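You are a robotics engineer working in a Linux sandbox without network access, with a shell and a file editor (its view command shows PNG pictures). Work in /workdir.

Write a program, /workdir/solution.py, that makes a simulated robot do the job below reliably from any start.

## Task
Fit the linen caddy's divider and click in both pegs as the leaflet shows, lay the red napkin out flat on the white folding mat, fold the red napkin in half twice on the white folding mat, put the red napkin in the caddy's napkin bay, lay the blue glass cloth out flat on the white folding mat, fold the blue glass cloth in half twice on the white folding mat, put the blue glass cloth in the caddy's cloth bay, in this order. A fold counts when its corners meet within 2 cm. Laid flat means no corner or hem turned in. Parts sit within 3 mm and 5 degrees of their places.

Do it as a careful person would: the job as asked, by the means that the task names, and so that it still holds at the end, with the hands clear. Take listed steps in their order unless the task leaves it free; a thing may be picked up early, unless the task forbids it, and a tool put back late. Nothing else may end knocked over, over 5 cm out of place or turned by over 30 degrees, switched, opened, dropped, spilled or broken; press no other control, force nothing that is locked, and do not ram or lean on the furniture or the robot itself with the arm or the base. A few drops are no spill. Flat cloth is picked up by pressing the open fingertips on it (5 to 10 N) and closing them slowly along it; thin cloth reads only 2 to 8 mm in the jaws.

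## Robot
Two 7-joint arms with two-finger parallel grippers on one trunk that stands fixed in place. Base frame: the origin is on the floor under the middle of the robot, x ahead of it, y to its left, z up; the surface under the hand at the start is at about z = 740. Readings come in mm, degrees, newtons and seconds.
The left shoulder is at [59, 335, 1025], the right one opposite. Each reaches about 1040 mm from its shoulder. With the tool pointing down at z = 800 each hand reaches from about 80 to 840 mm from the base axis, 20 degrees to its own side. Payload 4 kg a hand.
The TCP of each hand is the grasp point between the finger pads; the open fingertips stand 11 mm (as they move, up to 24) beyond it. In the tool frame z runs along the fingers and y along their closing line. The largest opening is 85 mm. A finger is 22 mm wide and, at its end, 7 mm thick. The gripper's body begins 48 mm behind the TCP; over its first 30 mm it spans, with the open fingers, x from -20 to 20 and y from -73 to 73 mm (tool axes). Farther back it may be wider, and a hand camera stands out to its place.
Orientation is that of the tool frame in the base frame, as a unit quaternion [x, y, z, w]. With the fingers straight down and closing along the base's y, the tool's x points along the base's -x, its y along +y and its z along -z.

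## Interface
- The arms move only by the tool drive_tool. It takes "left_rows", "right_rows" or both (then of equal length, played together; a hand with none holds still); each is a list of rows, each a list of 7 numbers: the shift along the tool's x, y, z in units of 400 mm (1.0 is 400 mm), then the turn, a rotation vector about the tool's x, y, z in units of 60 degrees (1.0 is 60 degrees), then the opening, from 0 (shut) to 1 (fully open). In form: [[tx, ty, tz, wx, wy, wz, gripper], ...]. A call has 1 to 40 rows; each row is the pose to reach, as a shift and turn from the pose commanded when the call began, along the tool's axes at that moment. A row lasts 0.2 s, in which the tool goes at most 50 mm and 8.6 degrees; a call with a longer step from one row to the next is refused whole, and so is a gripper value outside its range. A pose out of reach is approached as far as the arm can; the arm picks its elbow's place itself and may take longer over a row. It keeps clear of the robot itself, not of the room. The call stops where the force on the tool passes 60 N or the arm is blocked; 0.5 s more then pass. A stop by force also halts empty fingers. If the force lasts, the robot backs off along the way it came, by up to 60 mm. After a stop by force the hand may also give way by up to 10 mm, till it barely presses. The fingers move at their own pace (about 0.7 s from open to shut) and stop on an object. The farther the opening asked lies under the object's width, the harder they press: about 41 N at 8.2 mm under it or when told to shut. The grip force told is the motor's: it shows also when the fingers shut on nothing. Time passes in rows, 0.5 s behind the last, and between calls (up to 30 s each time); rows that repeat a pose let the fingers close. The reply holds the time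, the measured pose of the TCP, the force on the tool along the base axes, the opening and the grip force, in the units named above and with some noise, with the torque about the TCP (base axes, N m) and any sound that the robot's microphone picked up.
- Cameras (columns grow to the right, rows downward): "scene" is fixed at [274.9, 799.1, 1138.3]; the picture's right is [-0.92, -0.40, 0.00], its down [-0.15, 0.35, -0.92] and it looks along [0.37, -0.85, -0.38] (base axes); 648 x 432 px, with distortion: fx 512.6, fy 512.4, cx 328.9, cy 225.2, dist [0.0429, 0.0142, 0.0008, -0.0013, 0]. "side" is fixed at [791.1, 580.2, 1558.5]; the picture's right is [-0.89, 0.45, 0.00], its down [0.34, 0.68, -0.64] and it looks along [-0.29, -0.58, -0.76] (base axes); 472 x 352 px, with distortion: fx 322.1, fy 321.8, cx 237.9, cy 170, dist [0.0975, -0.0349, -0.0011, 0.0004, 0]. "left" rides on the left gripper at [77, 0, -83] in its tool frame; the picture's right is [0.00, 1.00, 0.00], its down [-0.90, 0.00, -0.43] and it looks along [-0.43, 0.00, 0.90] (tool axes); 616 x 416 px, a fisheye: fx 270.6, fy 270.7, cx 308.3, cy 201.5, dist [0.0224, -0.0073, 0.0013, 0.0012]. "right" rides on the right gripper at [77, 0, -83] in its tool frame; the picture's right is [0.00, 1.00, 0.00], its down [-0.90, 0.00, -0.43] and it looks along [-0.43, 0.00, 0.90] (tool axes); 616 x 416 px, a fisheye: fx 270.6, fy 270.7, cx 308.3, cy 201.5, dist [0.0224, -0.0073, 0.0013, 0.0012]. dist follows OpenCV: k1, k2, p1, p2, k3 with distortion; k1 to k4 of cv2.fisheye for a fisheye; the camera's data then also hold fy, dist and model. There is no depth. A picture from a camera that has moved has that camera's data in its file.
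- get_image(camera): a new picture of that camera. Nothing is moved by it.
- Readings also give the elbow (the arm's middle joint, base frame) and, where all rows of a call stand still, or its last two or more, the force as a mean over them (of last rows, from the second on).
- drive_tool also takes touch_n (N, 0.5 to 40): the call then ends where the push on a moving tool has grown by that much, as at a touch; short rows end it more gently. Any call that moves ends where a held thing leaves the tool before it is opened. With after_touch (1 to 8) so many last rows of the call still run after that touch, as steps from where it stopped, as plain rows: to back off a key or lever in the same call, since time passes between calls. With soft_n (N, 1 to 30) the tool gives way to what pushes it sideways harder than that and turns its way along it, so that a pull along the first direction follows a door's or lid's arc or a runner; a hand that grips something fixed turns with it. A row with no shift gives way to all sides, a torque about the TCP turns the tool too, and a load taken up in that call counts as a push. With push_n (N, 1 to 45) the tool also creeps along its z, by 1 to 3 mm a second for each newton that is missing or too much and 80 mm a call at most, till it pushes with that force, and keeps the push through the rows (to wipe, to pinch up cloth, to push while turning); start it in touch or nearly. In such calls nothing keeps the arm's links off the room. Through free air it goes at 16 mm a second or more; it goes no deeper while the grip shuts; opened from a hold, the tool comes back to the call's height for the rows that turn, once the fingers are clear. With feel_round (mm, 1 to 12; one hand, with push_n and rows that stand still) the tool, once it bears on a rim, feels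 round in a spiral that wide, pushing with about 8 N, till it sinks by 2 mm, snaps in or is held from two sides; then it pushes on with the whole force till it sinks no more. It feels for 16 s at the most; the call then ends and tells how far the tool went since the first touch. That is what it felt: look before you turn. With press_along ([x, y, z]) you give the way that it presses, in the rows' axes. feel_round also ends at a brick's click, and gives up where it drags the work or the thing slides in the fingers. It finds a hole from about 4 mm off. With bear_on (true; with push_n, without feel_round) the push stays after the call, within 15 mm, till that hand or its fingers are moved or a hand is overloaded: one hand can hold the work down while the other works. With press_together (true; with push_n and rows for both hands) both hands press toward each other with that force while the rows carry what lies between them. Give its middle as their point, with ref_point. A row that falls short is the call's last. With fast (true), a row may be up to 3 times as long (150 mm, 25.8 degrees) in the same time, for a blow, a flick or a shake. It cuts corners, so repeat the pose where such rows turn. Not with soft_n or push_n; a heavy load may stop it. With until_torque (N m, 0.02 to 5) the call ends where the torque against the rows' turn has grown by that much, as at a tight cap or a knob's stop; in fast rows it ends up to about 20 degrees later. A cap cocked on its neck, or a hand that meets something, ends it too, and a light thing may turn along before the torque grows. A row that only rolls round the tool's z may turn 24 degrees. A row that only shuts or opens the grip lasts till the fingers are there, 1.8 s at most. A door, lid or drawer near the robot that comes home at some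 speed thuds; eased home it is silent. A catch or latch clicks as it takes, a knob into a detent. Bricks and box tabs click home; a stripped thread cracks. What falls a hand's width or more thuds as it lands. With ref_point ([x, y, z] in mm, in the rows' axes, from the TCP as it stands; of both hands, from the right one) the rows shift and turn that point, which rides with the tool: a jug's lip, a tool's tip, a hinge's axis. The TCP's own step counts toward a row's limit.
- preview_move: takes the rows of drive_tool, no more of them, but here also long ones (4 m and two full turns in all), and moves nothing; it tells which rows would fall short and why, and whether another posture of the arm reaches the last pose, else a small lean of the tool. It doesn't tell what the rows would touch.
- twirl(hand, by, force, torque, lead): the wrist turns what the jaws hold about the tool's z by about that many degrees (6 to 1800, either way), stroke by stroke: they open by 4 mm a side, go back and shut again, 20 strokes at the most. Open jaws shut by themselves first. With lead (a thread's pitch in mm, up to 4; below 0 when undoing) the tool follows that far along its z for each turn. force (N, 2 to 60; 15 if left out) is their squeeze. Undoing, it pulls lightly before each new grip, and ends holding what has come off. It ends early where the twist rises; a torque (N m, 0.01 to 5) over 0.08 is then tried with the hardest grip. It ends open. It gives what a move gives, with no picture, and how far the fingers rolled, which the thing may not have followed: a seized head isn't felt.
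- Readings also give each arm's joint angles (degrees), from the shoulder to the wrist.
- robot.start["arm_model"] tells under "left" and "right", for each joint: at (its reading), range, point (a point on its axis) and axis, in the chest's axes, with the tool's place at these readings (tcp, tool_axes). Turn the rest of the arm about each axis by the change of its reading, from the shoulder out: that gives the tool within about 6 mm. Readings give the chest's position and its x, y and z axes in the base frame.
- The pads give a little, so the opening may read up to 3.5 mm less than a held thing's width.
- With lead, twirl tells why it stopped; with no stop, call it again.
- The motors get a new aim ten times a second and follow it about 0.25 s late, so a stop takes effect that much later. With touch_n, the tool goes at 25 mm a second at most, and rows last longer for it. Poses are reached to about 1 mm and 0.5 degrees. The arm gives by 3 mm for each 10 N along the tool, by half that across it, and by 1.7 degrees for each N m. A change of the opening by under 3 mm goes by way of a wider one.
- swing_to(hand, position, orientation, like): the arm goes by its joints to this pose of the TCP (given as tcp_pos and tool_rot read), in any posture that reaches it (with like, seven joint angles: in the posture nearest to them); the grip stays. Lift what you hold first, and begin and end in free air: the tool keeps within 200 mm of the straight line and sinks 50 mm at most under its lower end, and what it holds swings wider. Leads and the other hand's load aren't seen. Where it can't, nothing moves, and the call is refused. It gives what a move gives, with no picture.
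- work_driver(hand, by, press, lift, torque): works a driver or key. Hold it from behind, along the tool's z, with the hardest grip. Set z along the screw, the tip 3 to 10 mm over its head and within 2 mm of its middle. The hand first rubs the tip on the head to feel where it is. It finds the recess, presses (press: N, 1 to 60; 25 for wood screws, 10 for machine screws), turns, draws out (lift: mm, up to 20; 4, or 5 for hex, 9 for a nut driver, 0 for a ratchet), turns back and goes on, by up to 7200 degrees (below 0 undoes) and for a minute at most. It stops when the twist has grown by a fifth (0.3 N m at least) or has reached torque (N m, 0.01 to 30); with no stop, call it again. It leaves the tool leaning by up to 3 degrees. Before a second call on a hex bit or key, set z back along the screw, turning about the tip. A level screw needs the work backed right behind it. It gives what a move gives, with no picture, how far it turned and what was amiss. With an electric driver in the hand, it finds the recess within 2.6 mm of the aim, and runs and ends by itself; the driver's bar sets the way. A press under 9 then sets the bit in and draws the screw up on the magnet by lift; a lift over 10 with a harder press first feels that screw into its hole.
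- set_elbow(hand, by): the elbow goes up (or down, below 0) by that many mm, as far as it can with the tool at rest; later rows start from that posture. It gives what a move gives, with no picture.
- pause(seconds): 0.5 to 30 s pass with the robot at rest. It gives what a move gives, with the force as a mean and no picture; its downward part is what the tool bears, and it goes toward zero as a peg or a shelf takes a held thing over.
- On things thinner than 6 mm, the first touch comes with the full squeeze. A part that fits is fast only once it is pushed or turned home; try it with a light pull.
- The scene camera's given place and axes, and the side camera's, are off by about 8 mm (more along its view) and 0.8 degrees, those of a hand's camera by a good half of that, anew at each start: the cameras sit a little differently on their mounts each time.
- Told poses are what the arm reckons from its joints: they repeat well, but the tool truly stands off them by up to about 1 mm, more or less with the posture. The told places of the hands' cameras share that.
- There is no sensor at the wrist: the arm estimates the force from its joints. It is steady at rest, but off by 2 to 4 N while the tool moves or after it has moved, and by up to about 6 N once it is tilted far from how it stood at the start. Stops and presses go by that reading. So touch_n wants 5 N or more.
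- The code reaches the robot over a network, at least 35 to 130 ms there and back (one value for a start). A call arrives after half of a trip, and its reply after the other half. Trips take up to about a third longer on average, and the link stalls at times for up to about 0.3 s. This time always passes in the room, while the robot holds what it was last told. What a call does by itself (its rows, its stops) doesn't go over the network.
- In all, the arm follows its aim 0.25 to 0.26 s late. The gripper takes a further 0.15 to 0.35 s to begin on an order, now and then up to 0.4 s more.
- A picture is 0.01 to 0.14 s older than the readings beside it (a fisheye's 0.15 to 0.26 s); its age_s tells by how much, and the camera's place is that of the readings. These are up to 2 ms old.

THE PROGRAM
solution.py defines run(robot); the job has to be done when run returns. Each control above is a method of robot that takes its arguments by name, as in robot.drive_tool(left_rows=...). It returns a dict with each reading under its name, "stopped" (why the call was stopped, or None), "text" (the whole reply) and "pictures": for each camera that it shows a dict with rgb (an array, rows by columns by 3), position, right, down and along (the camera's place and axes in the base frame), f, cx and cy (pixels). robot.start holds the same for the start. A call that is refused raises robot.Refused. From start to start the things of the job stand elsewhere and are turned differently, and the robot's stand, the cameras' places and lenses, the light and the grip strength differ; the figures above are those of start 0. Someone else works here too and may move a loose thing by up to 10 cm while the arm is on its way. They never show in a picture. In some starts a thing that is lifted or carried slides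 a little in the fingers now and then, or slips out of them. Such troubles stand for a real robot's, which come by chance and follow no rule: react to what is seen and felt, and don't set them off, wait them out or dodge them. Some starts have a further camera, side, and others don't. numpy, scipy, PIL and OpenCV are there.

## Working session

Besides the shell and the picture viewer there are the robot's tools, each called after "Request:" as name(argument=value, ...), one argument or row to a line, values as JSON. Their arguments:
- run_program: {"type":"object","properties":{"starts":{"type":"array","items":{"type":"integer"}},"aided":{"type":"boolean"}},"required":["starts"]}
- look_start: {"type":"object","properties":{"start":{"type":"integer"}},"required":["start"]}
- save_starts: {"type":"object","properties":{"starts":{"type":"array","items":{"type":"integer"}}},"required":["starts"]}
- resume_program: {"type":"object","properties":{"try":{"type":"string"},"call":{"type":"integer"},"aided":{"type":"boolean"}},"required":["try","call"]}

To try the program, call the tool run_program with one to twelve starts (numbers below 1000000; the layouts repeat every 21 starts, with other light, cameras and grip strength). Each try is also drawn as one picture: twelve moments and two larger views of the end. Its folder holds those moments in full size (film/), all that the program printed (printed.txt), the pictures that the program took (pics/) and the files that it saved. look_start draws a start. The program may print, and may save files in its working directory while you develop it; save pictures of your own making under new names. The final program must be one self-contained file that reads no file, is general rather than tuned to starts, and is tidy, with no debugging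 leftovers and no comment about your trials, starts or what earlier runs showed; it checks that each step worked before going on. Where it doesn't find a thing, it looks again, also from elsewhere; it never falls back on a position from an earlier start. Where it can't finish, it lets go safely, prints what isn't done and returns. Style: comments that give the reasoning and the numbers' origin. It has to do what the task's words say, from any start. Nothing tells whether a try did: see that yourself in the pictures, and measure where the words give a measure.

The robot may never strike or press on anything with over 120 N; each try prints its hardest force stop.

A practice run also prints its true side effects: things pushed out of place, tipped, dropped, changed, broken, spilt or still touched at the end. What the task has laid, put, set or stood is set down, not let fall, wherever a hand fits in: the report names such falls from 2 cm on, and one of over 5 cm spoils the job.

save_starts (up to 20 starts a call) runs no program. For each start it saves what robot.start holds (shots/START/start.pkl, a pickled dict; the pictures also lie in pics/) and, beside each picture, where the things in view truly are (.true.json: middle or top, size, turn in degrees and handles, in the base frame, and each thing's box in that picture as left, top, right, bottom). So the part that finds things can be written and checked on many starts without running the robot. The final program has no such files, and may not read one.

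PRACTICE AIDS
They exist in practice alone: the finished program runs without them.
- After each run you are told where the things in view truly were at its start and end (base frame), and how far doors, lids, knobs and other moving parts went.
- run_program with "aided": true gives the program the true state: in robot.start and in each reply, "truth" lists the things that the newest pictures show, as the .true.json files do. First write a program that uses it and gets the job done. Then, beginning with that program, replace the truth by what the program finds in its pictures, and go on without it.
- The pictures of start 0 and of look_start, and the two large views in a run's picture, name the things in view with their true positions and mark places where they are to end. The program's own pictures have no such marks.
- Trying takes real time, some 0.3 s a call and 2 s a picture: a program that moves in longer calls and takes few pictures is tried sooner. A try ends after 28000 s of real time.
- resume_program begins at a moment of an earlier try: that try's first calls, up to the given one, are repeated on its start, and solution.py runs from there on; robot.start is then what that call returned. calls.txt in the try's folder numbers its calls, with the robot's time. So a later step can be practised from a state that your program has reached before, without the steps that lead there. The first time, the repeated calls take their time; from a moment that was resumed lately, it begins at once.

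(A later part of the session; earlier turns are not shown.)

View /workdir/view/a.png

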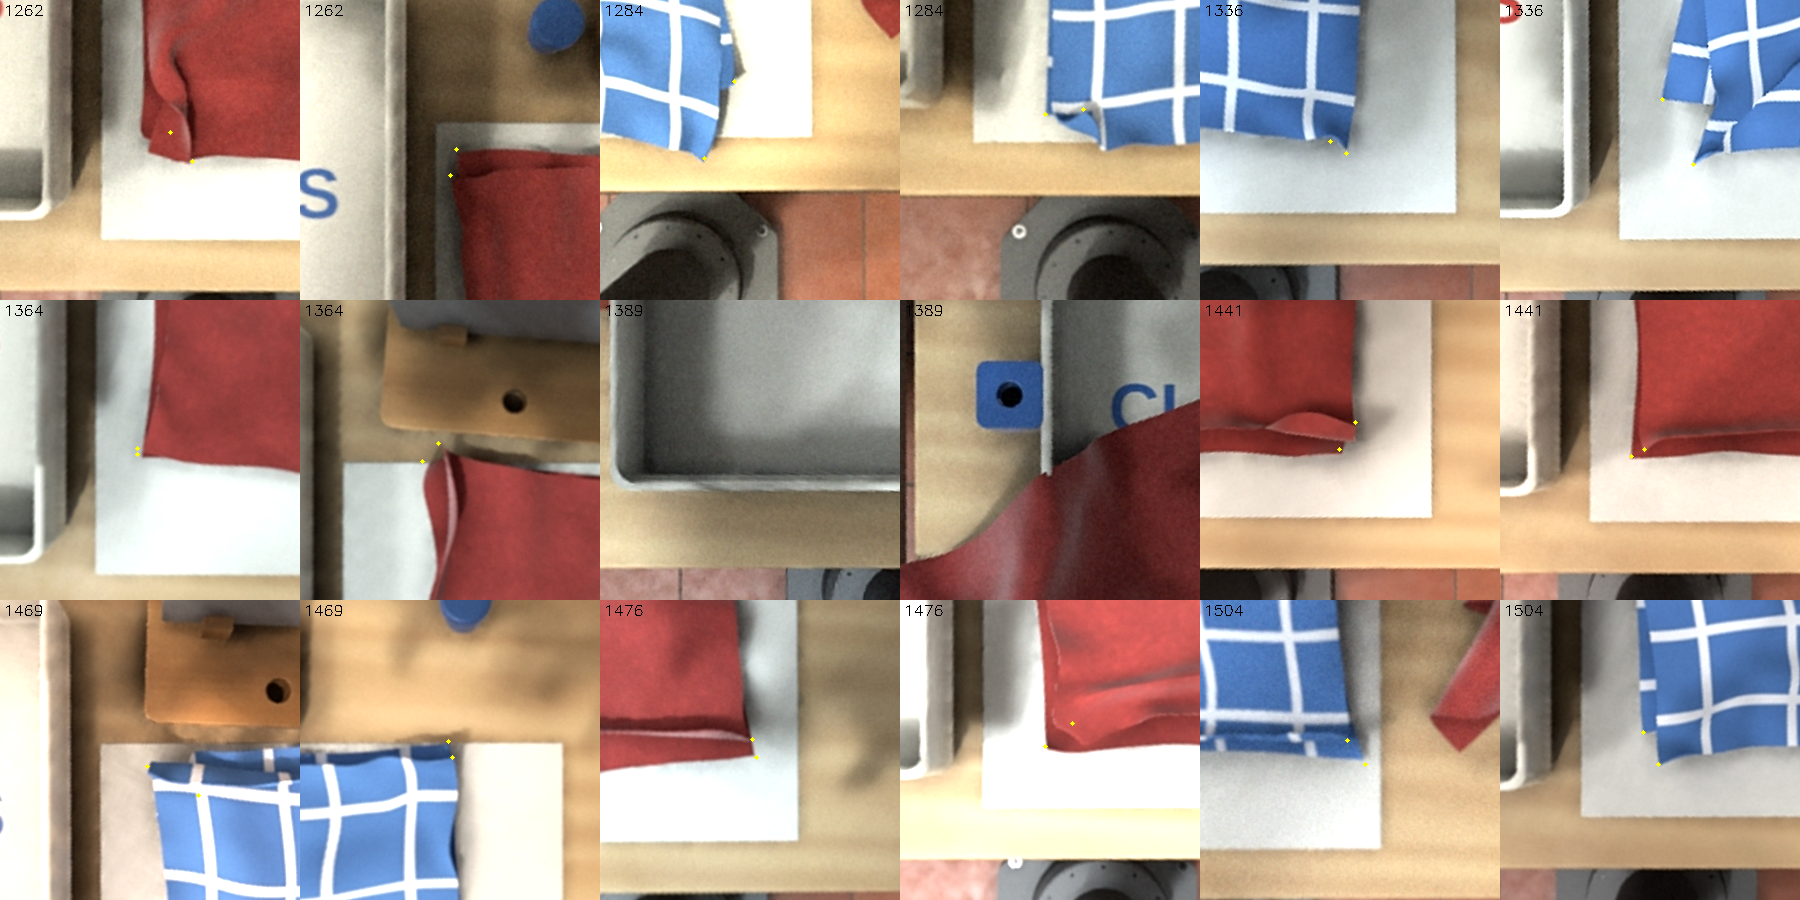

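```bash
cd /workdir; cat src/20_motion.py
```

```text
# ---------------------------------------------------------------- arms

TIP = 23.5  # the fingertips' distance beyond the TCP at openings up to 40 mm
CAMERA = np.array([77.0, 0.0, -83.0])  # a hand camera's place in its tool frame


def finger_reach(opening):
    """The same at any opening: each finger swings on a 57 mm link, which leaves 11 mm when wide open."""
    return TIP - 56.7 + np.sqrt(57 ** 2 - (opening / 2 - 6) ** 2)


class Setback(Exception):
    """A step went wrong; the hands let go, and it is tried again from a new look."""


class Unreached(Setback):
    """An arm can't go the way that was asked."""


def clearance(place, axes, opening, obstacles):
    """The least distance from the hand to obstacles, given as (one end, other end, radius, top)."""
    gap = opening / 2
    sections = [(11, gap, TIP), (11, gap + 7, TIP), (11, gap + 8, 10), (12, gap + 9, 2), (12, gap + 10, -5), (16, gap + 18, -12),
                (18, gap + 22, -20), (19, gap + 27, -33), (20, gap + 32, -48), (20, 0, -48), (38, 45, -78), (38, 0, -78)]
    points = np.array([(a * x, b * y, z) for x, y, z in sections for a in (-1, 1) for b in (-1, 1)]
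                      + [CAMERA + (x, y, z) for x in (-14, 14) for y in (-20, 20) for z in (-14, 14)])
    points = points @ np.swapaxes(axes, -1, -2) + place[..., None, :]
    least = np.full(place.shape[:-1], np.inf)
    for one, other, radius, top in obstacles:
        line, offsets = (other - one)[:2], (points - one)[..., :2]
        share = np.clip(offsets @ line / (line @ line + 1e-9), 0, 1)
        beside = length(offsets - share[..., None] * line) - radius
        least = np.minimum(least, np.maximum(beside, points[..., 2] - top).min(-1))
    return least


class ArmModel:
    """The joint chain of robot.start['arm_model'], used to judge reach and to name postures."""

    def __init__(self, model, chest, chest_axes):
        axes = np.array(chest_axes, float).T
        self.points = np.array(model['point']) @ axes.T + chest
        self.axes = unit(np.array(model['axis']) @ axes.T)
        self.rest = np.array(model['at'], float)
        self.limits = np.array(model['range'], float)
        self.tcp = axes @ model['tcp'] + chest
        self.tool = axes @ np.array(model['tool_axes']).T
        self.shoulder = at(self.points[0], self.points[1][2])
        self.upper = np.linalg.norm(self.points[3] - self.points[1])
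        self.fore = np.linalg.norm(self.points[5] - self.points[3])
        self.hand = np.linalg.norm(self.tcp - self.points[5])

    def forward(self, angles):
        """Tool place, tool axes and Jacobian (mm and radians) at these joint angles."""
        rot, shift, points, axes = np.eye(3), np.zeros(3), [], []
        steps = Rotation.from_rotvec(self.axes * np.radians(angles - self.rest)[:, None]).as_matrix()
        for point, axis, step in zip(self.points, self.axes, steps):
            points.append(rot @ point + shift)
            axes.append(rot @ axis)
            shift = shift + rot @ (point - step @ point)
            rot = rot @ step
        tcp = rot @ self.tcp + shift
        return tcp, rot @ self.tool, np.r_[np.cross(axes, tcp - np.array(points)).T, np.array(axes).T]

    def posture(self, place, axes):
        """Elbow-up joint angles for a pose: the posture with the most room to every joint limit."""
        way = bearing(place - self.hand * axes[:, 2] - self.shoulder)
        angles = np.array([way * self.axes[0][2], 40.0, 0.0, 80.0, 0.0, 50.0, 0.0])
        weight = np.array([1, 1, 1, 300, 300, 300.0])
        for _ in range(60):
            tcp, rot, jacobian = self.forward(angles)
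            miss = np.r_[place - tcp, Rotation.from_matrix(axes @ rot.T).as_rotvec()] * weight
            if np.linalg.norm(miss) < 0.5:
                break
            jacobian = jacobian * weight[:, None]
            jacobian[:, 2] = 0  # the upper arm doesn't roll, which keeps the elbow on top
            step = np.degrees(jacobian.T @ np.linalg.solve(jacobian @ jacobian.T + 400 * np.eye(6), miss))
            angles = np.clip(angles + step * min(1, 25 / np.abs(step).max()), *self.limits.T)
        return angles

    def elbow(self, wrist):
        """Where the elbow is when it stays on top."""
        span, line = length(wrist - self.shoulder)[..., None], unit(wrist - self.shoulder)
        along = np.clip((self.upper ** 2 - self.fore ** 2 + span ** 2) / (2 * span), -self.upper, self.upper)
        return self.shoulder + along * line + np.sqrt(self.upper ** 2 - along ** 2) * unit(UP - line[..., 2:] * line)

    def wrist(self, place, axes):
        """The wrist's place and the angles of its three joints, the first of them without its sign."""
        wrist = place - self.hand * axes[..., 2]
        forearm = wrist - self.elbow(wrist)
        hinge = np.cross(axes[..., 2], forearm)
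        return (wrist, angle(hinge, np.cross(wrist - self.shoulder, UP)), angle(forearm, axes[..., 2]),
                np.degrees(np.arctan2((hinge * axes[..., 0]).sum(-1), (hinge * axes[..., 1]).sum(-1))))

    def slack(self, place, axes):
        """How comfortably poses are reached, in mm (a degree counts as 3 mm); below 0 they aren't."""
        wrist, twist, bend, roll = self.wrist(place, axes)
        span, trunk = length(wrist - self.shoulder), np.hypot(wrist[..., 0], np.maximum(wrist[..., 2] - self.shoulder[2], 0))
        ahead = ((self.elbow(wrist) - self.shoulder) * unit((wrist - self.shoulder) * [1, 1, 0])).sum(-1)
        # The elbow's limit of 145 degrees leaves a span of 245 mm, an upright upper arm and a straight
        # wrist are singular, and the two roll joints end at 175 degrees.
        return np.minimum.reduce([self.upper + self.fore - 10 - span, span - 265, trunk - 200, ahead - 50, 3 * (112 - bend),
                                  3 * (bend - 20), 3 * (160 - np.abs(roll)), 3 * (120 - twist)])

    def balls(self, place, axes):
        """The arm at a pose as balls (x, y, z, radius): fingers, knuckles, camera, hand and links."""
        hand = np.array([(0, 20, 10, 14), (0, -20, 10, 14), (0, 32, -35, 22), (0, -32, -35, 22), (*CAMERA, 25)]
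                        + [(0, 0, -z, 45) for z in range(100, 311, 70)], float)
        hand[:, :3] = hand[:, :3] @ axes.T + place
        elbow = self.elbow(hand[-1, :3])
        links = np.r_[np.linspace(hand[-1, :3], elbow, 6), np.linspace(elbow, self.shoulder, 7)]
        return np.r_[hand, np.insert(links, 3, 48, axis=1)]

    def outward(self, place):
        return unit(at(np.asarray(place) - self.shoulder, 0))

    def unwound(self, yaw, place):
        """A yaw as the last joint has to reach it: its dead zone is with the camera toward the shoulder."""
        way = bearing(self.outward(place))
        return way + wrap(yaw - way)

    def eased(self, points, axes, ahead=0.0):
        """These axes, leaned as little as it takes to bring the spot `ahead` of the TCP to all of the points."""
        leans = np.arange(-48, 49, 4.0)
        turned = turn(np.cross(self.outward(points[-1]), UP), leans) @ axes
        slack = np.min([self.slack(point - ahead * turned[..., 2], turned) for point in points], 0)
        return turned[np.argmax(np.minimum(slack, 5) - 0.2 * np.abs(leans))]

    def easy(self, point, yaw, ahead=0.0, liked=0.0):
        """The pose nearest to upright that brings the spot `ahead` of the TCP to a point with room to spare."""
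        def pose(lean):
            axes = leaning(yaw, lean * self.outward(point))
            return point - ahead * axes[:, 2], axes
        return pose(max(np.arange(-45, 66, 3.0), key=lambda a: min(self.slack(*pose(a)), 25) - 0.1 * abs(a - liked)))


class Robot:
    """The robot's controls in terms of poses in the base frame; openings are in mm."""

    FULL = 85.0

    def __init__(self, robot):
        self.api = robot
        self.state = dict(robot.start)
        chest = np.array(self.state['chest position'], float)
        self.arm = {h: ArmModel(self.state['arm_model'][h], chest, self.state['chest axes']) for h in HANDS}
        self.asked = {h: min(self.FULL, self.opening(h)) for h in HANDS}
        self.empty = {h: 0.0 for h in HANDS}  # what the jaws read when shut on nothing

    def place(self, hand):
        return np.array(self.state[hand + '_tcp_pos'], float)

    def axes(self, hand):
        return Rotation.from_quat(self.state[hand + '_tool_rot']).as_matrix()

    def opening(self, hand):
        return float(self.state[hand + '_opening'])

    def force(self, hand):
        return np.array(self.state[hand + '_contact_force'], float)

    def tips(self, hand):
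        return self.place(hand) + TIP * self.axes(hand)[:, 2]

    def holding(self, hand, least=0.45):
        """Cloth that is about to slide out adds 0.7 mm to what empty jaws read, a whole layer 1.5 mm."""
        return self.asked[hand] == 0 and self.opening(hand) > self.empty[hand] + least

    def gap(self, left, right):
        """The room between the two arms at these poses."""
        a, b = self.arm['left'].balls(*left[:2]), self.arm['right'].balls(*right[:2])
        return (length(a[:, None, :3] - b[:, :3]) - a[:, 3:] - b[:, 3]).min()

    def note(self, reply):
        self.state.update(reply)
        return reply

    def pause(self, seconds):
        return self.note(self.api.pause(seconds=seconds))

    def raise_elbows(self, hands):
        """Turns of the tool swing the elbow out, and then the wrist runs into its limits. True if one had to rise."""
        sunk = {h: self.arm[h].elbow(self.place(h) - self.arm[h].hand * self.axes(h)[:, 2])[2] - self.state[h + '_elbow'][2] for h in hands}
        for hand in hands:
            if sunk[hand] > 20:
                t0 = self.state['time_s']  #DEV
                self.note(self.api.set_elbow(hand=hand, by=float(sunk[hand])))
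                print('   elbow', hand, round(sunk[hand]), 'dt %.1f' % (self.state['time_s'] - t0), np.round(self.state[hand + '_joint angles']).astype(int).tolist())  #DEV
        return max(sunk.values()) > 20

    def picture(self, camera):
        return self.note(self.api.get_image(camera=camera))['pictures'][camera]

    def rows(self, paths):
        """drive_tool's rows for lists of (place, axes, opening), for one hand or both together."""
        rows = {}
        for hand, path in paths.items():
            place, axes = self.place(hand), self.axes(hand)
            rows[hand + '_rows'] = [[*(axes.T @ (p - place) / 400).tolist(),
                                     *(np.degrees(Rotation.from_matrix(axes.T @ r).as_rotvec()) / 60).tolist(),
                                     float(np.clip((width or 0) / self.FULL, 0, 1))] for p, r, width in path]
        return rows

    def reaches(self, paths):
        """Whether the robot itself finds that these poses can be passed in turn."""
        reply = self.api.preview_move(**self.rows(paths))
        if 'every row is in reach' not in reply['text']: print('  PREVIEW', reply['text'][:260].replace('\n', ' | '))  #DEV
        return 'every row is in reach' in reply['text']

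    def drive(self, paths, **options):
        reply = self.note(self.api.drive_tool(**self.rows(paths), **options))
        self.asked.update({hand: path[-1][2] for hand, path in paths.items()})
        reply['short'] = any('out of reach' in key for key in reply)
        if reply['short']: print('SHORT', [(k, v) for k, v in reply.items() if 'out of reach' in k], {h[0]: np.round(reply[h + '_joint angles']).astype(int).tolist() for h in paths})  #DEV
        return reply

    @staticmethod
    def between(start, goal, count, arm=None):
        """Rows from one pose to the next. The yaw goes the short way, or as the last joint of `arm` allows."""
        (yaw0, lean0), (yaw1, lean1) = yaw_and_lean(start[1]), yaw_and_lean(goal[1])
        if arm is None or abs(wrap(yaw1 - yaw0)) < 30:
            yaw1 = yaw0 + wrap(yaw1 - yaw0)
        else:
            yaw0, yaw1 = arm.unwound(yaw0, start[0]), arm.unwound(yaw1, goal[0])
        return [(start[0] + (goal[0] - start[0]) * s, leaning(yaw0 + (yaw1 - yaw0) * s, lean0 + (lean1 - lean0) * s),
                 goal[2]) for s in np.arange(1, count + 1) / count]

    @staticmethod
    def longest_row(start, rows, step):
        """The longest of these rows as a share of what a row may be (8.6 degrees, less a margin)."""
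        return max(max(np.linalg.norm(b[0] - a[0]) / step, np.degrees(Rotation.from_matrix(a[1].T @ b[1]).magnitude()) / 8.2)
                   for a, b in zip([start] + rows, rows))

    def go(self, ways, step=45.0, rest=0, **options):
        """Move through waypoints (place, axes, opening) on straight lines; None keeps a value.

        Two hands pass their waypoints together. `rest` rows stand still at the end."""
        now = {h: self.pose(h) for h in ways}
        legs = []
        for leg in zip(*ways.values()):
            now = {h: tuple(old if new is None else new for old, new in zip(now[h], point))
                   for h, point in zip(ways, leg)}
            legs.append(now)
        raised = False
        while True:
            now = first = {h: self.pose(h) for h in ways}
            rows = []
            for index, goals in enumerate(legs):
                count = 1
                while True:
                    part = {h: self.between(now[h], goals[h], count) for h in ways}
                    excess = max(self.longest_row(now[h], part[h], step) for h in ways)
                    if excess <= 1:
                        break
                    count = int(np.ceil(count * excess))
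                rows += [(index, {h: part[h][k] for h in ways}) for k in range(count)]
                now = goals
            rows += rows[-1:] * rest
            # A call has 40 rows at most, and a turn vector is unique only below 180 degrees.
            count = next((k for k, (_, row) in enumerate(rows[:40]) if any(
                Rotation.from_matrix(first[h][1].T @ row[h][1]).magnitude() > np.radians(170) for h in ways)), 40)
            held = [h for h in HANDS if self.holding(h)]
            reply = self.drive({h: [row[h] for _, row in rows[:count]] for h in ways}, **options)
            if 'left the tool' in (reply['stopped'] or ''):
                # Cloth that only brushed the fingers ends a call too, so it is the jaws that tell.
                self.pause(0.7)
                if any(self.asked[h] == 0 and not self.holding(h) for h in held):
                    raise Setback('it slid from the fingers')
                print('  (left the tool, going on)')  #DEV
            elif reply['stopped'] and 'touch_n' not in options:
                raise Setback(reply['stopped'])
            elif reply['short'] and any(length(self.place(h) - legs[-1][h][0]) > 6 for h in ways):
                if raised or not self.raise_elbows(ways):
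                    raise Unreached('a pose is out of reach')
                raised = True
            elif count >= len(rows) or reply['stopped'] or reply['short']:
                return reply
            reached = min(range(len(rows[:count])), key=lambda k: sum(
                length(rows[k][1][h][0] - self.place(h)) + 100 * np.linalg.norm(rows[k][1][h][1] - self.axes(h)) for h in ways))
            legs = legs[rows[min(reached + 1, len(rows) - 1)][0]:]

    def move(self, hand, place=None, axes=None, opening=None, **options):
        place = None if place is None else np.asarray(place, float)
        return self.go({hand: [(place, axes, opening)]}, **options)

    def pose(self, hand):
        return self.place(hand), self.axes(hand), self.asked[hand]

    def route(self, hand, goal, level):
        """Waypoints up to a level, across and down to a goal, leaned as little as the arm's reach demands."""
        arm, start = self.arm[hand], self.pose(hand)
        goal = tuple(old if new is None else new for old, new in zip(start, goal))
        first, last = ((at(place, max(place[2], level)), axes, opening) for place, axes, opening in (start, goal))
        return [(place, arm.eased([place], axes), opening)
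                for place, axes, opening in [first] + self.between(first, last, 5, arm)] + [goal]

    def travel(self, goals, rest=0, level=880.0):
        """Take hands to poses (place, axes, opening) over the top of everything on the table."""
        routes = {h: self.route(h, goal, level) for h, goal in goals.items()}
        orders = [[tuple(routes)]] + [[HANDS[:1], HANDS[1:]], [HANDS[1:], HANDS[:1]]] * (len(routes) == 2)

        def room(order):
            now, least = {h: self.pose(h) for h in HANDS}, 35
            for hands, k in itertools.product(order, range(7)):
                now.update({h: routes[h][k] for h in hands})
                least = min(least, self.gap(now['left'], now['right']))
            return least

        try:
            if any(self.wound(h) for h in routes):
                raise Unreached('an arm is wound up')
            for hands in max(orders, key=room):
                self.go({h: routes[h] for h in hands}, rest=rest)
            return
        except Setback as trouble:
            print('travel:', trouble)  #DEV
            if not isinstance(trouble, Unreached):
                raise
        # The straight way leads past a joint's end or the other arm, so each arm goes by its joints.
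        for hand, route in routes.items():
            if self.place(hand)[2] < level:
                self.drive({hand: [(self.place(hand) + rise * UP, *self.pose(hand)[1:]) for rise in (40, 80, 120)]})
        for hand, route in routes.items():
            if not self.swing(hand, at(route[-2][0], max(route[-2][0][2], level + 60)), route[-2][1]):
                raise Setback('the %s arm finds no way' % hand)
        self.go({h: route[-1:] for h, route in routes.items()}, rest=rest)

    def wound(self, hand):
        """Whether the shoulder or the wrist has flipped over, which leaves their joints little room."""
        return np.abs(self.state[hand + '_joint angles'])[[0, 2, 4]].max() > 125

    def parked(self, hand):
        """A pose out to the hand's own side, clear of everything that the other arm does."""
        side = 1 if hand == 'left' else -1
        return np.array([470.0, side * 530, 960]), tool(side * 20, 10), None

    def viewing(self, hand, target, height, yaws=None, back=0.0):
        """A pose whose camera looks at a target from `height`, from as little behind it as the arm allows."""
        arm = self.arm[hand]
        way = bearing(arm.outward(target))
        options = []
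        for yaw in way + np.arange(-90, 91, 30) if yaws is None else yaws:
            for behind in back + np.arange(0, 1.1 * height, 20):
                # At a lean of 17 degrees, straight down lies in the middle of the picture's free part.
                axes = tool(yaw, 17 + np.degrees(np.arctan2(behind, height)))
                place = target + height * UP - behind * heading(yaw) - axes @ CAMERA
                options.append((min(arm.slack(place, axes), 20) - 0.05 * behind - 0.02 * abs(wrap(yaw - way)), place, axes))
        return (*max(options, key=lambda option: option[0])[1:], self.FULL)

    def push(self, hand, force, **options):
        """Push straight down from where the hand is."""
        return self.drive({hand: [self.pose(hand)] * 3}, push_n=force,
                          press_along=(self.axes(hand).T @ -UP).tolist(), **options)

    def swing(self, hand, place, axes):
        """Go by the joints into the elbow-up posture; False if the robot finds no way."""
        try:
            self.note(self.api.swing_to(hand=hand, position=[float(v) for v in place],
                                        orientation=Rotation.from_matrix(axes).as_quat().tolist(),
                                        like=self.arm[hand].posture(np.asarray(place, float), axes).tolist()))
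        except self.api.Refused as e:
            print('swing refused', e)  #DEV
            return False
        return True
```

```bash
cd /workdir; cat src/50_bench.py src/70_outline.py src/80_cloth.py
```

```text
# ---------------------------------------------------------------- the workplace

class Bench:
    """The robot, its cameras and what is known of the table."""

    def __init__(self, robot):
        self.bot = Robot(robot)
        self.eyes = Eyes(self.bot)
        self.mat = None  # the middle of its top
        self.mat_axes = None
        self.caddy = None
        self.pegged = []  # the colours of the pegs that are in
        self.holder = []  # as obstacles
        self.overview = []

    def survey(self):
        """Look over the table from three sides with each hand: it shows the things and calibrates the cameras."""
        bot, eyes = self.bot, self.eyes
        posts = {'left': np.array([480.0, 200, 1010]), 'right': np.array([480.0, -230, 1010])}
        for hand in HANDS:
            # The arms may start wound up; a swing brings each into the elbow-up posture.
            if not bot.swing(hand, posts[hand], tool(0, 15)):
                bot.travel({hand: (posts[hand], tool(0, 15), None)})
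        bot.go({h: [(None, None, 0)] for h in HANDS}, rest=3)
        bot.empty = {h: bot.opening(h) for h in HANDS}
        print('empty', bot.empty)  #DEV
        for yaw, lean in ((80, 40), (-80, 40), (0, 15)):
            bot.go({h: [(posts[h], tool(yaw, lean), bot.FULL)] for h in HANDS}, rest=2)
            for hand in HANDS:
                eyes.album[hand].append(eyes.noted(hand, bot.picture(hand)))
        for hand in HANDS:
            eyes.learn_mount(hand, posts[hand])
        taken = eyes.album['left'][-3:] + eyes.album['right'][-3:]
        mat = find_mat([eyes.corrected(cam) for cam in taken[1:4] + taken[5:]])
        if mat is None:
            raise Setback('the mat is not to be seen')
        self.mat, self.mat_axes = mat[:3], turn(UP, mat[3])
        for hand in HANDS:
            eyes.learn_tint(hand, self.mat)
        self.overview = [eyes.corrected(cam) for cam in taken]
        self.caddy = find_caddy(self.overview, self.mat + [0, 200, 0], 450)
        if self.caddy is None:
            self.search_caddy()

    def alone(self, hand):
        """Park the other hand."""
        other = HANDS[hand == 'left']
        if np.linalg.norm(self.bot.place(other) - self.bot.parked(other)[0]) > 20:
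            self.bot.travel({other: self.bot.parked(other)})

    def search_caddy(self):
        self.alone('left')
        for along, aside in ((0, 380), (200, 380), (-120, 380), (0, 200)):
            target = self.mat + [along, aside, 0]
            self.caddy = find_caddy([self.eyes.view('left', target, 330)], target, 350, self.pegged)
            if self.caddy:
                return
        raise Setback("the caddy's sockets are not to be seen")

    def measure_caddy(self):
        """Look straight down on the sockets. Returns the picture."""
        for _ in range(2):
            target = (self.caddy.socket('red') + self.caddy.socket('blue')) / 2
            cam = self.eyes.view('left', target, 220, yaws=bearing(self.caddy.x) + np.array([90, -90]), learn=True)
            found = find_caddy([cam], target, 250, self.pegged)
            if found:
                self.caddy = found
                return cam
            self.search_caddy()
        raise Setback("the caddy's sockets are not to be seen")

    def obstacles(self):
        return self.caddy.obstacles() + self.holder

    def on_mat(self, x, y, z=MAT_TOP):
        return at(self.mat + self.mat_axes @ [x, y, 0], z)

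    def floor(self, point):
        """The height of what a thing at this place lies on."""
        if np.all(np.abs(self.caddy.local(point)[:2]) < [194, 97]):
            return CADDY_FLOOR
        return MAT_TOP if np.all(np.abs((point - self.mat) @ self.mat_axes)[:2] < MAT_HALF) else TABLE


# ---------------------------------------------------------------- seeing cloth

CLOTH_SIDES = {'red': np.array([290.0, 290.0]), 'blue': np.array([263.0, 303.0])}  # measured lying flat

Vertex = collections.namedtuple('Vertex', 'index point inward angle')


class Outline:
    """A cloth's outline from above: points 2 mm apart, counter-clockwise."""

    def __init__(self, rim, whole):
        self.whole = whole
        flat = rim[:, :2].astype(np.float32)
        if cv2.contourArea(flat, oriented=True) < 0:
            rim = rim[::-1]
        run = np.r_[0, np.cumsum(length(np.diff(rim, axis=0, append=rim[:1])))]
        self.rim = np.stack([np.interp(np.arange(0, run[-1], 2), run[:-1], values, period=run[-1]) for values in rim.T], -1)
        self.area = cv2.contourArea(flat)
        box = cv2.boxPoints(cv2.minAreaRect(flat))
        self.box = np.insert(box if cv2.contourArea(box, oriented=True) > 0 else box[::-1], 2, rim[0, 2], axis=1).astype(float)
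        self.middle = self.box.mean(0)

    def vertices(self):
        """The convex bends of the outline, judged over 24 mm each way."""
        before, after = (np.roll(self.rim, shift, 0) - self.rim for shift in (12, -12))
        angles = np.where(np.cross(after, before)[:, 2] > 0, angle(before, after), 180)
        return [Vertex(k, self.rim[k], unit(unit(before[k]) + unit(after[k])), angles[k])
                for k in np.flatnonzero((angles == ndimage.minimum_filter1d(angles, 21, mode='wrap')) & (angles < 150))]

    def stretch(self, first, last):
        return np.roll(self.rim, -first, 0)[:(last - first) % len(self.rim) + 1]

    def waviness(self, first, last):
        """How far the outline between two of its points strays from the straight line."""
        part = self.stretch(first, last)
        return length(np.cross(part - part[0], unit(part[-1] - part[0]))).max()

    def corners(self):
        """The four corners of a flat cloth, and how far short of each it ends.

        A corner is where its two hems would meet. Hems bow by 10 mm, so each is followed only near
        the corner, yet beyond the 25 mm that a pinched tip spoils."""
        def meeting(one, other):
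            lines = []
            for part in (one, other):
                dx, dy, x, y = cv2.fitLine(part[:, :2].astype(np.float32), cv2.DIST_HUBER, 2, 0.01, 0.01).ravel()
                lines.append((dy, -dx, dx * y - dy * x))
            meet = np.cross(*lines)
            return at(meet / (meet[2] + 1e-9), self.box[0, 2])

        found = []
        for corner in self.box:
            rim = np.roll(self.rim, -int(length(self.rim - corner).argmin()), 0)
            point = meeting(rim[14:48], rim[-48:-14])
            found.append(point if length(point - corner) < 45 and angle(rim[40] - rim[14], rim[-40] - rim[-14]) < 115 else corner)
        return np.array(found), np.array([length(self.rim - corner).min() for corner in found])

    def nearest(self, point):
        return int(length(self.rim - point).argmin())


def outline_in(cam, colour, centre, allowed, z=MAT_TOP + 2):
    """The largest patch of a colour where `allowed` holds, or None if it is too small for a cloth."""
    view = TopView(cam, centre, 330, z)
    patch = ((np.nan_to_num(shown(cam, colour, view.grid)) > 0.5) & allowed(view.grid)).astype(np.uint8)
    # The glass cloth's white stripes are 6 mm wide.
    patch = cv2.morphologyEx(patch, cv2.MORPH_CLOSE, cv2.getStructuringElement(cv2.MORPH_ELLIPSE, (13, 13)))
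    patch = cv2.morphologyEx(patch, cv2.MORPH_OPEN, np.ones((3, 3)))
    rim = max(cv2.findContours(patch, cv2.RETR_EXTERNAL, cv2.CHAIN_APPROX_NONE)[0], key=cv2.contourArea, default=None)
    if rim is None or cv2.contourArea(rim) < 4000:
        return None
    columns, rows = rim[:, 0].T
    whole = ndimage.binary_erosion(view.seen, iterations=4)[rows, columns].all()
    return Outline(ndimage.gaussian_filter1d(view.points(rim[:, 0]), 1.5, axis=0, mode='wrap'), whole)


def see_cloth(bench, colour, around):
    """The cloth's outline from straight above. It is sought around a point first, then all over the table."""
    bot = bench.bot

    def on_table(points):
        # The floor tiles, which are red too, show beyond the table's edge, 25 mm before the mat.
        x, y, _ = np.moveaxis((points - bench.mat) @ bench.mat_axes, -1, 0)
        for p in MASKS: x = np.where(length((points - p)[..., :2]) < 22, 999, x)  #DEV
        return (x > -MAT_HALF[0] - 22) & (x < 330) & (bench.caddy.local(points)[..., 1] < 95)

    for target in [around] + [bench.on_mat(x, y) for x, y in ((0, -350), (0, 0), (30, 290), (50, -620))]:
        for height in (420, 470, 500):
            hand = 'right' if target[1] < 130 else 'left'
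            other = HANDS[hand == 'left']
            bot.travel({hand: bot.viewing(hand, target, height), other: bot.parked(other)}, rest=2)
            cam = bench.eyes.look(hand)
            outline = outline_in(cam, colour, target, on_table)
            sketch(bench, colour, cam, outline, target)  #DEV
            if outline is None:
                break
            if outline.whole and length((outline.middle - target)[:2]) < 130:
                return outline
            target = outline.middle
        else:
            return outline
    raise Setback('the %s cloth is not to be seen' % colour)


# ---------------------------------------------------------------- laying flat

SIDE = {'left': 1, 'right': -1}


def lifting_course(bench, grips, hand):
    """From two pinches straight up, then round and over until the cloth hangs across the mat."""
    tips = {h: anchor(grip) - 4 * grip.inward for h, grip in grips.items()}
    line, middle, grip = tips['left'] - tips['right'], (tips['left'] + tips['right']) / 2, grips[hand]
    swing, square = wrap(bearing(bench.mat_axes[:, 1]) - bearing(line)), unit(np.cross(line, UP))
    # The closing line turns the short way until it is square to the line between the hands.
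    ahead, first = 1 if square @ grip.inward > 0 else -1, pinch_station(bench, grip)
    return [first._replace(way=ahead * first.way, pitch=ahead * first.pitch),
            Station([at(tips[hand], MAT_TOP + 90)], ahead * grip.inward, 0, 0.19)] + [
        Station([at(middle + moved * (bench.mat - middle) + SIDE[hand] * turn(UP, swung * swing) @ line / 2, MAT_TOP + rise)],
                turn(UP, swung * swing) @ square, 0, 0.1, 0, 28 * SIDE[hand])
        for moved, swung, rise in ((0.3, 0, 200), (0.7, 0.2, 290), (1, 0.6, 320), (1, 1, 320))]


def laying_course(bench, hand, span, hang, ahead, aside, beyond):
    """Lay the hanging cloth down away from the robot, dragging it, until the hands are `ahead` of the mat's middle.

    With `beyond` its hem is first let down past the table's edge, 197 mm before the mat's middle.
    Drawn up over that edge and over the mat's, the trailing tips can't get under the cloth."""
    x, side = bench.mat_axes[:, 0], SIDE[hand]
    if beyond:
        path = (-185, hang + 32), (-222, hang + 15), (-222, hang - 50), (-150, hang - 70), (ahead - 160, 140), (ahead - 85, 60)
    else:
        path = (ahead - hang - 40, hang + 30), (ahead - hang - 22, hang - 5), (ahead - hang + 45, hang - 50), (ahead - 110, 100)
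    y = aside + side * span / 2
    # A corner is let go along its diagonal and well pitched, else its tip keeps standing up.
    return [Station([bench.on_mat(along, y, MAT_TOP + rise)], x, 12, 0.1, 0, 28 * side) for along, rise in path] + [
        Station([bench.on_mat(ahead - 45, y, MAT_TOP + 30)], turn(UP, 30 * side) @ x, 20, 0.2),
        release_station(bench.on_mat(ahead, y, MAT_TOP + 4), turn(UP, 45 * side) @ x, 20, wipe=10)]


def turns_over(grips):
    """Whether the side that is now on top will lie underneath."""
    line = grips['left'].edge - grips['right'].edge
    return sum(np.cross(grip.inward, line)[2] for grip in grips.values()) > 0


def pair_plans(bench, grips):
    """The ways to share two grips between the hands, as (cost, grips, poses)."""
    for one, other in (grips, grips[::-1]):
        line, taken = one.edge - other.edge, {'left': one, 'right': other}
        # The arms don't cross: the left hand is the left one, or at the cloth's left side the far one.
        if unit(line) @ bench.mat_axes[:, 1] > (-0.4 if unit(line) @ bench.mat_axes[:, 0] > 0 else 0.35):
            cost, poses = plan(bench, {h: lifting_course(bench, taken, h) + laying_course(
                bench, h, min(length(line) + 10, 285), 280, 135, 0, False) for h in HANDS})
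            yield cost, taken, poses


def stretch(bench, longest):
    """Move the hands apart until the cloth between them is taut. Returns their span."""
    bot, across, zero = bench.bot, bench.mat_axes[:, 1], None
    while True:
        span = length(bot.tips('left') - bot.tips('right')) + 10
        bot.go({h: [(bot.place(h) + SIDE[h] * 5 * across, None, None)] for h in HANDS})
        pull = (bot.force('right') - bot.force('left')) @ across / 2
        # The force reading shifts by a few newtons whenever the arms start to move, so the first step sets its zero.
        zero = pull if zero is None else zero
        print(' %.0f:%.1f' % (span, pull - zero), end='')  #DEV
        if not all(bot.holding(h) for h in HANDS):
            raise Setback('the cloth slid from the fingers')
        if pull - zero > 3 or span > longest:
            return span - 1.2 * (pull - zero) - 2


def spread(bench, grips, poses, size, odds):
    """Lift the cloth by two pinches, pull it taut between them and lay it out on the mat."""
    bot, x = bench.bot, bench.mat_axes[:, 0]
    pinch(bench, grips, poses)
    # A clean tip reads 2.4 mm at the most and takes 6 mm from the span; a kinked one takes more.
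    held = sum(np.interp(bot.opening(h), (2.2, 3), (6, 16)) for h in HANDS)
    odds = {h: odds[h] if bot.opening(h) < 4.5 else min(odds[h], 0.5) for h in HANDS}
    bot.go({h: poses[h][1:6] for h in HANDS}, step=45, rest=1)
    bot.raise_elbows(HANDS)
    span = stretch(bench, length(size))
    cloth_probe(bench, 'hanging span %.0f' % span)  #DEV
    misses = np.abs(span + held - size)
    # The left hand stays 150 mm from the mat's middle at most, which leaves room beside the caddy.
    if misses.min() < 28:
        hang = size[1 - misses.argmin()] - held / 2
        ahead, aside = (hang - held / 2) / 2, min(5, 152 - (span + held) / 2)
    elif span > size.max():
        hang, ahead, aside = 230, 90, 135 - span / 2
    else:
        # The hem below the likelier corner comes to lie near the mat's middle.
        hang, ahead, aside = size.max(), 130, min((odds['right'] - odds['left']) * span / 3, 115 - span / 2)
    for beyond in (True, False)[int(misses.min() >= 28 or not P['beyond']):]:
        courses = {h: laying_course(bench, h, span, hang, ahead, aside, beyond) for h in HANDS}
        cost, poses = plan(bench, courses, {h: (facing_of(bot.axes(h), x),) for h in HANDS}, {h: 0 for h in HANDS})
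        print('  lay: held %.0f' % held, misses, 'beyond', beyond, 'cost %.0f' % cost, 'flip', turns_over(grips))  #DEV
        if cost < 300 and bot.reaches(poses):
            break
    else:
        raise Setback('the arms would not reach')
    bot.go({h: poses[h][:1 + beyond] for h in HANDS}, step=35, rest=3)
    bot.go({h: poses[h][1 + beyond:] for h in HANDS}, step=30)
    heads = [(bot.tips(h), 0.95 if misses.min() < 12 else odds[h]) for h in HANDS]
    cloth_probe(bench, 'down ' + in_jaws(bench, HANDS))  #DEV
    release(bench, {h: course[-1].way for h, course in courses.items()}, wipe=10)
    return heads, x


def corner_odds(outline, trail):
    """The outline's vertices with the chance that each is a corner of the cloth.

    A crease meets a hem at 90 degrees or more, so a sharper vertex is a corner unless a pinch made
    it. What trails last behind the hands hung lowest, and that is always a corner."""
    vertices, odds = outline.vertices(), []
    for vertex in vertices:
        chance = np.interp(vertex.angle, (95, 115, 150), (0.8, 0.3, 0.05))
        if trail is not None:
            heads, way = trail
            if vertex.point @ way < (outline.rim @ way).min() + 12:
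                chance = max(chance, np.interp(vertex.angle, (110, 150), (0.95, 0.5)))
            for head, was in heads:
                if length((vertex.point - head)[:2]) < 45:
                    chance = was * np.interp(vertex.angle, (115, 150), (1, 0.5))
        odds.append(chance)
    return vertices, odds


def promising_pairs(outline, size, trail):
    """Pairs of vertices for the two hands, as (promise, vertices, their odds of being corners)."""
    pairs = []
    for (a, p), (b, q) in itertools.combinations(zip(*corner_odds(outline, trail)), 2):
        apart = length(a.point - b.point)
        if apart < 105:
            continue
        match = np.interp(min(np.abs(apart + 4 - size)), (14, 35), (1, 0))
        straight = min(outline.waviness(a.index, b.index), outline.waviness(b.index, a.index)) < 16
        # Two neighbouring corners end the search. A corner and a point of its hem bring a neighbour to light.
        neighbours = 0 if apart > size.max() + 20 else 0.35 + 0.4 * match + 0.25 * match * straight
        ending = max(p * q, 0.5 * match * max(p, q)) * neighbours
        opening = max(p, q) * (0.2 + 0.2 * straight + 0.1 * min(apart / 200, 1)) * (apart < size.max() + 20)
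        # Taking the same two points again would change little.
        again = trail is not None and all(any(length((v.point - head)[:2]) < 50 for head, _ in trail[0]) for v in (a, b))
        pairs.append(((ending + (1 - ending) * opening) * (0.25 if again else 1), (a, b), (p, q)))
    return pairs


def vertex_grip(bench, vertex, chance, veer):
    """A fold springs out of the narrow pinch that suits a corner."""
    width = np.interp(chance, (0.5, 0.8, 0.9), (52, 42, P['tipW']))
    return edge_grip(bench, vertex.point, turn(UP, veer) @ vertex.inward, width, 9, width * np.radians(3))


def drag_by_an_edge(bench, outline, trail, missed):
    """Drag the cloth over the mat by its likeliest corner."""
    options = []
    for vertex, chance in zip(*corner_odds(outline, trail)):
        for hand, veer in itertools.product(HANDS, (0, -30, 30)):
            grip = vertex_grip(bench, vertex, chance, veer)
            cost, poses = plan(bench, {hand: [pinch_station(bench, grip)]})
            cost += 0.1 * abs(veer) + 25 * (hand == 'left') + 40 * (1 - chance)
            options.append((cost + 30 * sum(length(vertex.point - point) < 25 for point in missed), {hand: grip}, poses, chance))
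    _, grips, poses, chance = first_in_reach(bench, options)
    mark(bench, 'drag', list(grips.values()), [chance])  #DEV
    missed += [grip.edge for grip in grips.values()]
    pinch(bench, grips, poses)
    head, way = drag(bench, *grips)
    return [(head, chance)], way


def sides(outline, corners):
    """Like promising_pairs(), for a cloth that lies nearly flat."""
    vertices = []
    for corner in corners:
        inward = unit(corners.mean(0) - corner)
        near = outline.rim[length(np.cross(outline.rim - corner, inward)) < 11]
        vertices.append(Vertex(0, corner + ((near - corner) @ inward).min() * inward, inward, 90))
    return [(0.9, (vertices[k - 1], vertices[k]), (0.95, 0.95)) for k in range(4)]


def spread_once(bench, outline, size, pairs, trail, missed):
    """The most promising move that the arms can make. Returns where the hands let go, and their way.

    `missed` lists the points where a move has failed since the cloth last changed."""
    best = -np.inf, None
    pairs = [(promise * 0.6 ** sum(length(v.point - point) < 25 for v in pair for point in missed), pair, odds)
             for promise, pair, odds in pairs if length((outline.middle - bench.mat)[:2]) < 200]
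    for promise, pair, odds in sorted(pairs, key=lambda pair: -pair[0])[:6]:
        for veers in [(0, 0)] + list(itertools.product((25, -25), repeat=2)):
            if promise - 0.1 * any(veers) <= max(best[0], 0.12):
                break
            grips = [vertex_grip(bench, *choice) for choice in zip(pair, odds, veers)]
            for cost, taken, poses in pair_plans(bench, grips):
                # A pinch turns a tip under. Only if the cloth is turned over does it come to the top, to be smoothed out.
                merit = promise * (1 if turns_over(taken) else 1 - 0.4 * promise ** 2) - 0.1 * any(veers) - max(cost - 45, 0) / 200
                if cost < 130 and merit > best[0]:
                    best = merit, (taken, poses, size, dict(zip(HANDS, odds if taken['left'] is grips[0] else odds[::-1])))
                    best_cost = cost  #DEV
    if best[1] is None:
        return drag_by_an_edge(bench, outline, trail, missed)
    mark(bench, 'pair %.2f cost %.0f' % (best[0], best_cost), list(best[1][0].values()), list(best[1][3].values()))  #DEV
    missed += [grip.edge for grip in best[1][0].values()]
    if not hover(bench, *best[1][:2]):
        raise Setback('the arms would not reach')
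    return spread(bench, *best[1])


def flatness(outline, size):
    """None unless the cloth lies open; else its corners, how far short of each it ends, and whether its hems lie well."""
    if outline.area < 0.85 * size.prod():
        return None
    corners, gaps = outline.corners()
    ends = [outline.nearest(corner) for corner in corners]
    waves = max(outline.waviness(ends[k - 1], ends[k]) for k in range(4))
    sides = length(corners - np.roll(corners, 1, 0))
    short = min((np.tile(wanted, 2) - sides for wanted in (size, size[::-1])), key=lambda short: np.abs(short).sum()).max()
    print('  flat? gaps', gaps, 'waves %.0f short %.0f area %.2f' % (waves, short, outline.area / size.prod()))  #DEV
    if gaps.max() > 45 or waves > 35 or short > 45:
        return None
    # A hem that is turned in takes 20 mm or more from the outline, and a blunt corner some of that too.
    return corners, gaps, max(waves - 4, short) < 16 + max(gaps.max() - 10, 0) and outline.area > 0.955 * size.prod()


def lay_flat(bench, colour, around):
    """Returns the flat cloth's outline."""
    size, trail, missed, smoothed = CLOTH_SIDES[colour], None, [], 0
    for _ in range(ROUNDS):
        outline = see_cloth(bench, colour, around)
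        around = outline.middle
        corners, gaps, even = flatness(outline, size) or (None, None, False)
        defects(bench, corners, gaps)  #DEV
        # A tip that stands upright falls 9 mm short of its corner, one that is turned in 12 mm or more.
        if smoothed and even and gaps.max() < 9 and np.all(np.abs((corners - bench.mat) @ bench.mat_axes)[:, :2] < MAT_HALF + 10):
            return outline
        if smoothed and bench.bot.state['time_s'] > P['until'] and corners is not None: return outline  #DEV
        if bench.bot.state['time_s'] > P['until'] + 60: break  #DEV
        try:
            if corners is not None and (smoothed == 0 or smoothed < 3 and gaps.max() > 8):
                outward = unit(corners - corners.mean(0))
                smooth(bench, [(corner - max(62, 2 * gap + 10) * way, way) for corner, way, gap in zip(corners, outward, gaps) if gap > 8 or not smoothed])
                smoothed += 1
            else:
                pairs = promising_pairs(outline, size, trail) if corners is None else sides(outline, corners)
                trail = spread_once(bench, outline, size, pairs, trail, missed)
                around, missed, smoothed = bench.mat, [], 0
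        except Setback as trouble:
            print('Laying out the %s cloth: %s.' % (colour, trouble))
            if any(bench.bot.tips(h)[2] > CADDY_RIM + 30 and bench.bot.asked[h] == 0 for h in HANDS):
                trail, missed, around = None, [], bench.mat
            put_down(bench)
    raise Setback("the %s cloth won't lie flat" % colour)
```

```bash
cd /workdir; cat src/10_geometry.py; cat dev/e38.py; for s in 1504 1262 1441; do grep 'CHECKPOINT flat' runs/050_start$s/log.txt; done; sed -n 1,3p runs/050_start1504/calls.txt
```

```text
import collections
import itertools

import numpy as np
import cv2
from scipy import ndimage, optimize
from scipy.spatial.transform import Rotation

HANDS = ('left', 'right')
UP = np.array([0.0, 0.0, 1.0])


# ---------------------------------------------------------------- geometry

def unit(v):
    v = np.asarray(v, float)
    return v / (np.linalg.norm(v, axis=-1, keepdims=True) + 1e-12)


def heading(degrees):
    """Level unit vector; 0 is straight ahead, 90 is the robot's left."""
    return np.array([np.cos(np.radians(degrees)), np.sin(np.radians(degrees)), 0.0])


def bearing(v):
    return float(np.degrees(np.arctan2(v[1], v[0])))


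def wrap(degrees, period=360.0):
    return (degrees + period / 2) % period - period / 2


def at(point, z):
    return np.array([point[0], point[1], z], float)


def grid(*values):
    return np.stack(np.meshgrid(*values, indexing='ij'), -1).reshape(-1, len(values)).astype(float)


def length(v):
    return np.linalg.norm(v, axis=-1)


def angle(a, b):
    return np.degrees(np.arccos(np.clip((unit(a) * unit(b)).sum(-1), -1, 1)))


def turn(axis, degrees):
    cross, radians = np.cross(np.eye(3), unit(axis)), np.radians(degrees)[..., None, None]
    return np.eye(3) + np.sin(radians) * cross + (1 - np.cos(radians)) * (cross @ cross)


def tool(yaw, lean=0.0):
    """Tool axes with the fingers down and the camera on the side `yaw`.

    `lean` swings the fingertips toward that side. It turns about the closing line, so both
    fingertips stay at one height."""
    return turn(UP, yaw) @ turn([0, 1, 0], -lean) @ np.diag([1.0, -1.0, -1.0])


def leaning(yaw, lean):
    """Like tool(), with the fingertips swung along a level vector whose length is in degrees."""
    return Rotation.from_rotvec(np.radians(np.cross(lean, UP))).as_matrix() @ tool(yaw)


def yaw_and_lean(axes):
    """The inverse of leaning()."""
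    level = at(axes[:, 2], 0)
    lean = unit(level) * np.degrees(np.arctan2(np.linalg.norm(level), -axes[2, 2]))
    return bearing(Rotation.from_rotvec(np.radians(np.cross(UP, lean))).apply(axes[:, 0])), lean


def project(cam, points):
    """Pixels at which a camera shows points of the base frame."""
    d = np.asarray(points, float) - cam['position']
    x, y, z = d @ cam['right'], d @ cam['down'], d @ cam['along']
    k = cam['dist']
    if cam['model'] == 'fisheye':
        r = np.hypot(x, y) + 1e-9
        t = np.arctan2(r, z)
        t2 = t * t
        s = t * (1 + t2 * (k[0] + t2 * (k[1] + t2 * (k[2] + t2 * k[3])))) / r
        u, v = x * s, y * s
    else:
        z = np.maximum(z, 1e-3)
        x, y = np.clip(x / z, -2, 2), np.clip(y / z, -2, 2)
        r2 = x * x + y * y
        s = 1 + r2 * (k[0] + r2 * (k[1] + r2 * k[4]))
        u = x * s + 2 * k[2] * x * y + k[3] * (r2 + 2 * x * x)
        v = y * s + k[2] * (r2 + 2 * y * y) + 2 * k[3] * x * y
    return np.stack([cam['f'] * u + cam['cx'], cam['fy'] * v + cam['cy']], -1)


def rays(cam, pixels):
    """Unit directions in the base frame along which pixels look."""
    pixels = np.asarray(pixels, float)
    flat = pixels.reshape(-1, 2)
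    x, y = (flat[:, 0] - cam['cx']) / cam['f'], (flat[:, 1] - cam['cy']) / cam['fy']
    k = cam['dist']
    if cam['model'] == 'fisheye':
        r = np.hypot(x, y) + 1e-12
        t = r
        for _ in range(6):
            t2 = t * t
            t = r / (1 + t2 * (k[0] + t2 * (k[1] + t2 * (k[2] + t2 * k[3]))))
        d = np.stack([np.sin(t) * x / r, np.sin(t) * y / r, np.cos(t)], -1)
    else:
        q = cv2.undistortPoints(np.stack([x, y], -1)[:, None], np.eye(3), np.array(k, float))[:, 0]
        d = unit(np.c_[q, np.ones(len(q))])
    return (d @ np.array([cam['right'], cam['down'], cam['along']])).reshape(*pixels.shape[:-1], 3)


def on_level(cam, pixels, z):
    """Where pixels meet the level plane at height z."""
    d = rays(cam, pixels)
    return cam['position'] + d * ((z - cam['position'][2]) / np.minimum(d[..., 2], -1e-3))[..., None]

def test_pinch(bench, grips, poses, F):
    bot = bench.bot; out = {h: '' for h in grips}
    def rel(tag):
        for h, g in grips.items():
            C = own(bench); k = int(length((C - g.edge)[:, :2]).argmin()); d = C[k] - at(g.edge, 742); t = bot.tips(h) - at(g.edge, 742)
            out[h] += ' %s(%.0f,%.0f|f %.0f,%.1f o%.1f)' % (tag, d @ g.inward, d[2], t @ g.inward - bot.opening(h) / 2, t[2], bot.opening(h))
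    rel('0')
    bot.go({h: [(poses[h][0][0] + rise * UP, poses[h][0][1], g.width) for rise in (22, 4)] for h, g in grips.items()}, step=30, rest=1)
    widths = {h: bot.opening(h) for h in grips}
    shares = np.r_[0, 0, np.linspace(0, 1, 3 + int(max(widths.values()) / 5)), 1]
    r = bot.drive({h: [(bot.place(h) + (0.42 * widths[h] * share + 0.3 * (k % 2)) * g.inward, bot.axes(h), widths[h] * (1 - share)) for k, share in enumerate(shares)]
               for h, g in grips.items()}, push_n=F); rel('shut')
    for h in grips: out[h] += ' Fz%.0f' % bot.force(h)[2]
    bot.drive({h: [(bot.place(h) + rise * UP + rise / 2 * g.inward, bot.axes(h), 0) for rise in (7, 14, 14)] for h, g in grips.items()}); rel('up')
    bot.go({h: [(at(poses[h][0][0] - 4 * g.inward, poses[h][0][0][2] + 5), None, None)] for h, g in grips.items()}, step=12)
    release(bench, {h: -g.inward for h, g in grips.items()}, wipe=10); rel('rel')
    for h in grips: print(' ', h[0], out[h], r['stopped'] or '')

def run(robot):
    bench = restored(robot, '035_start496'); bench.colour = 'blue'; bot = bench.bot; bot.picture('scene')
    for ks, F, W, th in (((2, 0), 16, 34, 3), ((2, 0), 16, 27, 3), ((2, 0), 7, 34, 4), ((3, 0), 7, 42, 3), ((3, 0), 24, 30, 2.5), ((2, 0), 12, 38, 3.5), ((2, 0), 7, 27, 2), ((3, 0), 12, 48, 2.5)):
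        C = own(bench); grips = {}
        for h, k in zip(HANDS, ks):
            inward = unit(at(C.mean(0) - C[k], 0)); grips[h] = edge_grip(bench, at(C[k], 742) + 3 * inward, inward, W, 9, W * np.radians(th))
        poses = {h: list(hand_options(bench, h, [pinch_station(bench, g)], 1 if (h == 'left') == (ks[h == 'right'] in (1, 2)) else -1, 0)[11][1]) for h, g in grips.items()}
        hover(bench, grips, poses); print(ks, 'F', F, 'W', W, 'th', th, [round(lean_of(bot.axes(h)), 1) for h in HANDS], [round(np.degrees(np.arcsin(bot.axes(h)[:, 2] @ g.inward)), 1) for h, g in grips.items()])
        test_pinch(bench, grips, poses, F)
    see_cloth(bench, 'blue', bench.mat)
CHECKPOINT flat t 176.8 real 313 cpu 13
CHECKPOINT flat t 183.7 real 353 cpu 12
CHECKPOINT flat t 184.2 real 351 cpu 10
1 9.2 s swing_to
2 16.5 s swing_to
3 19.3 s drive_tool
```

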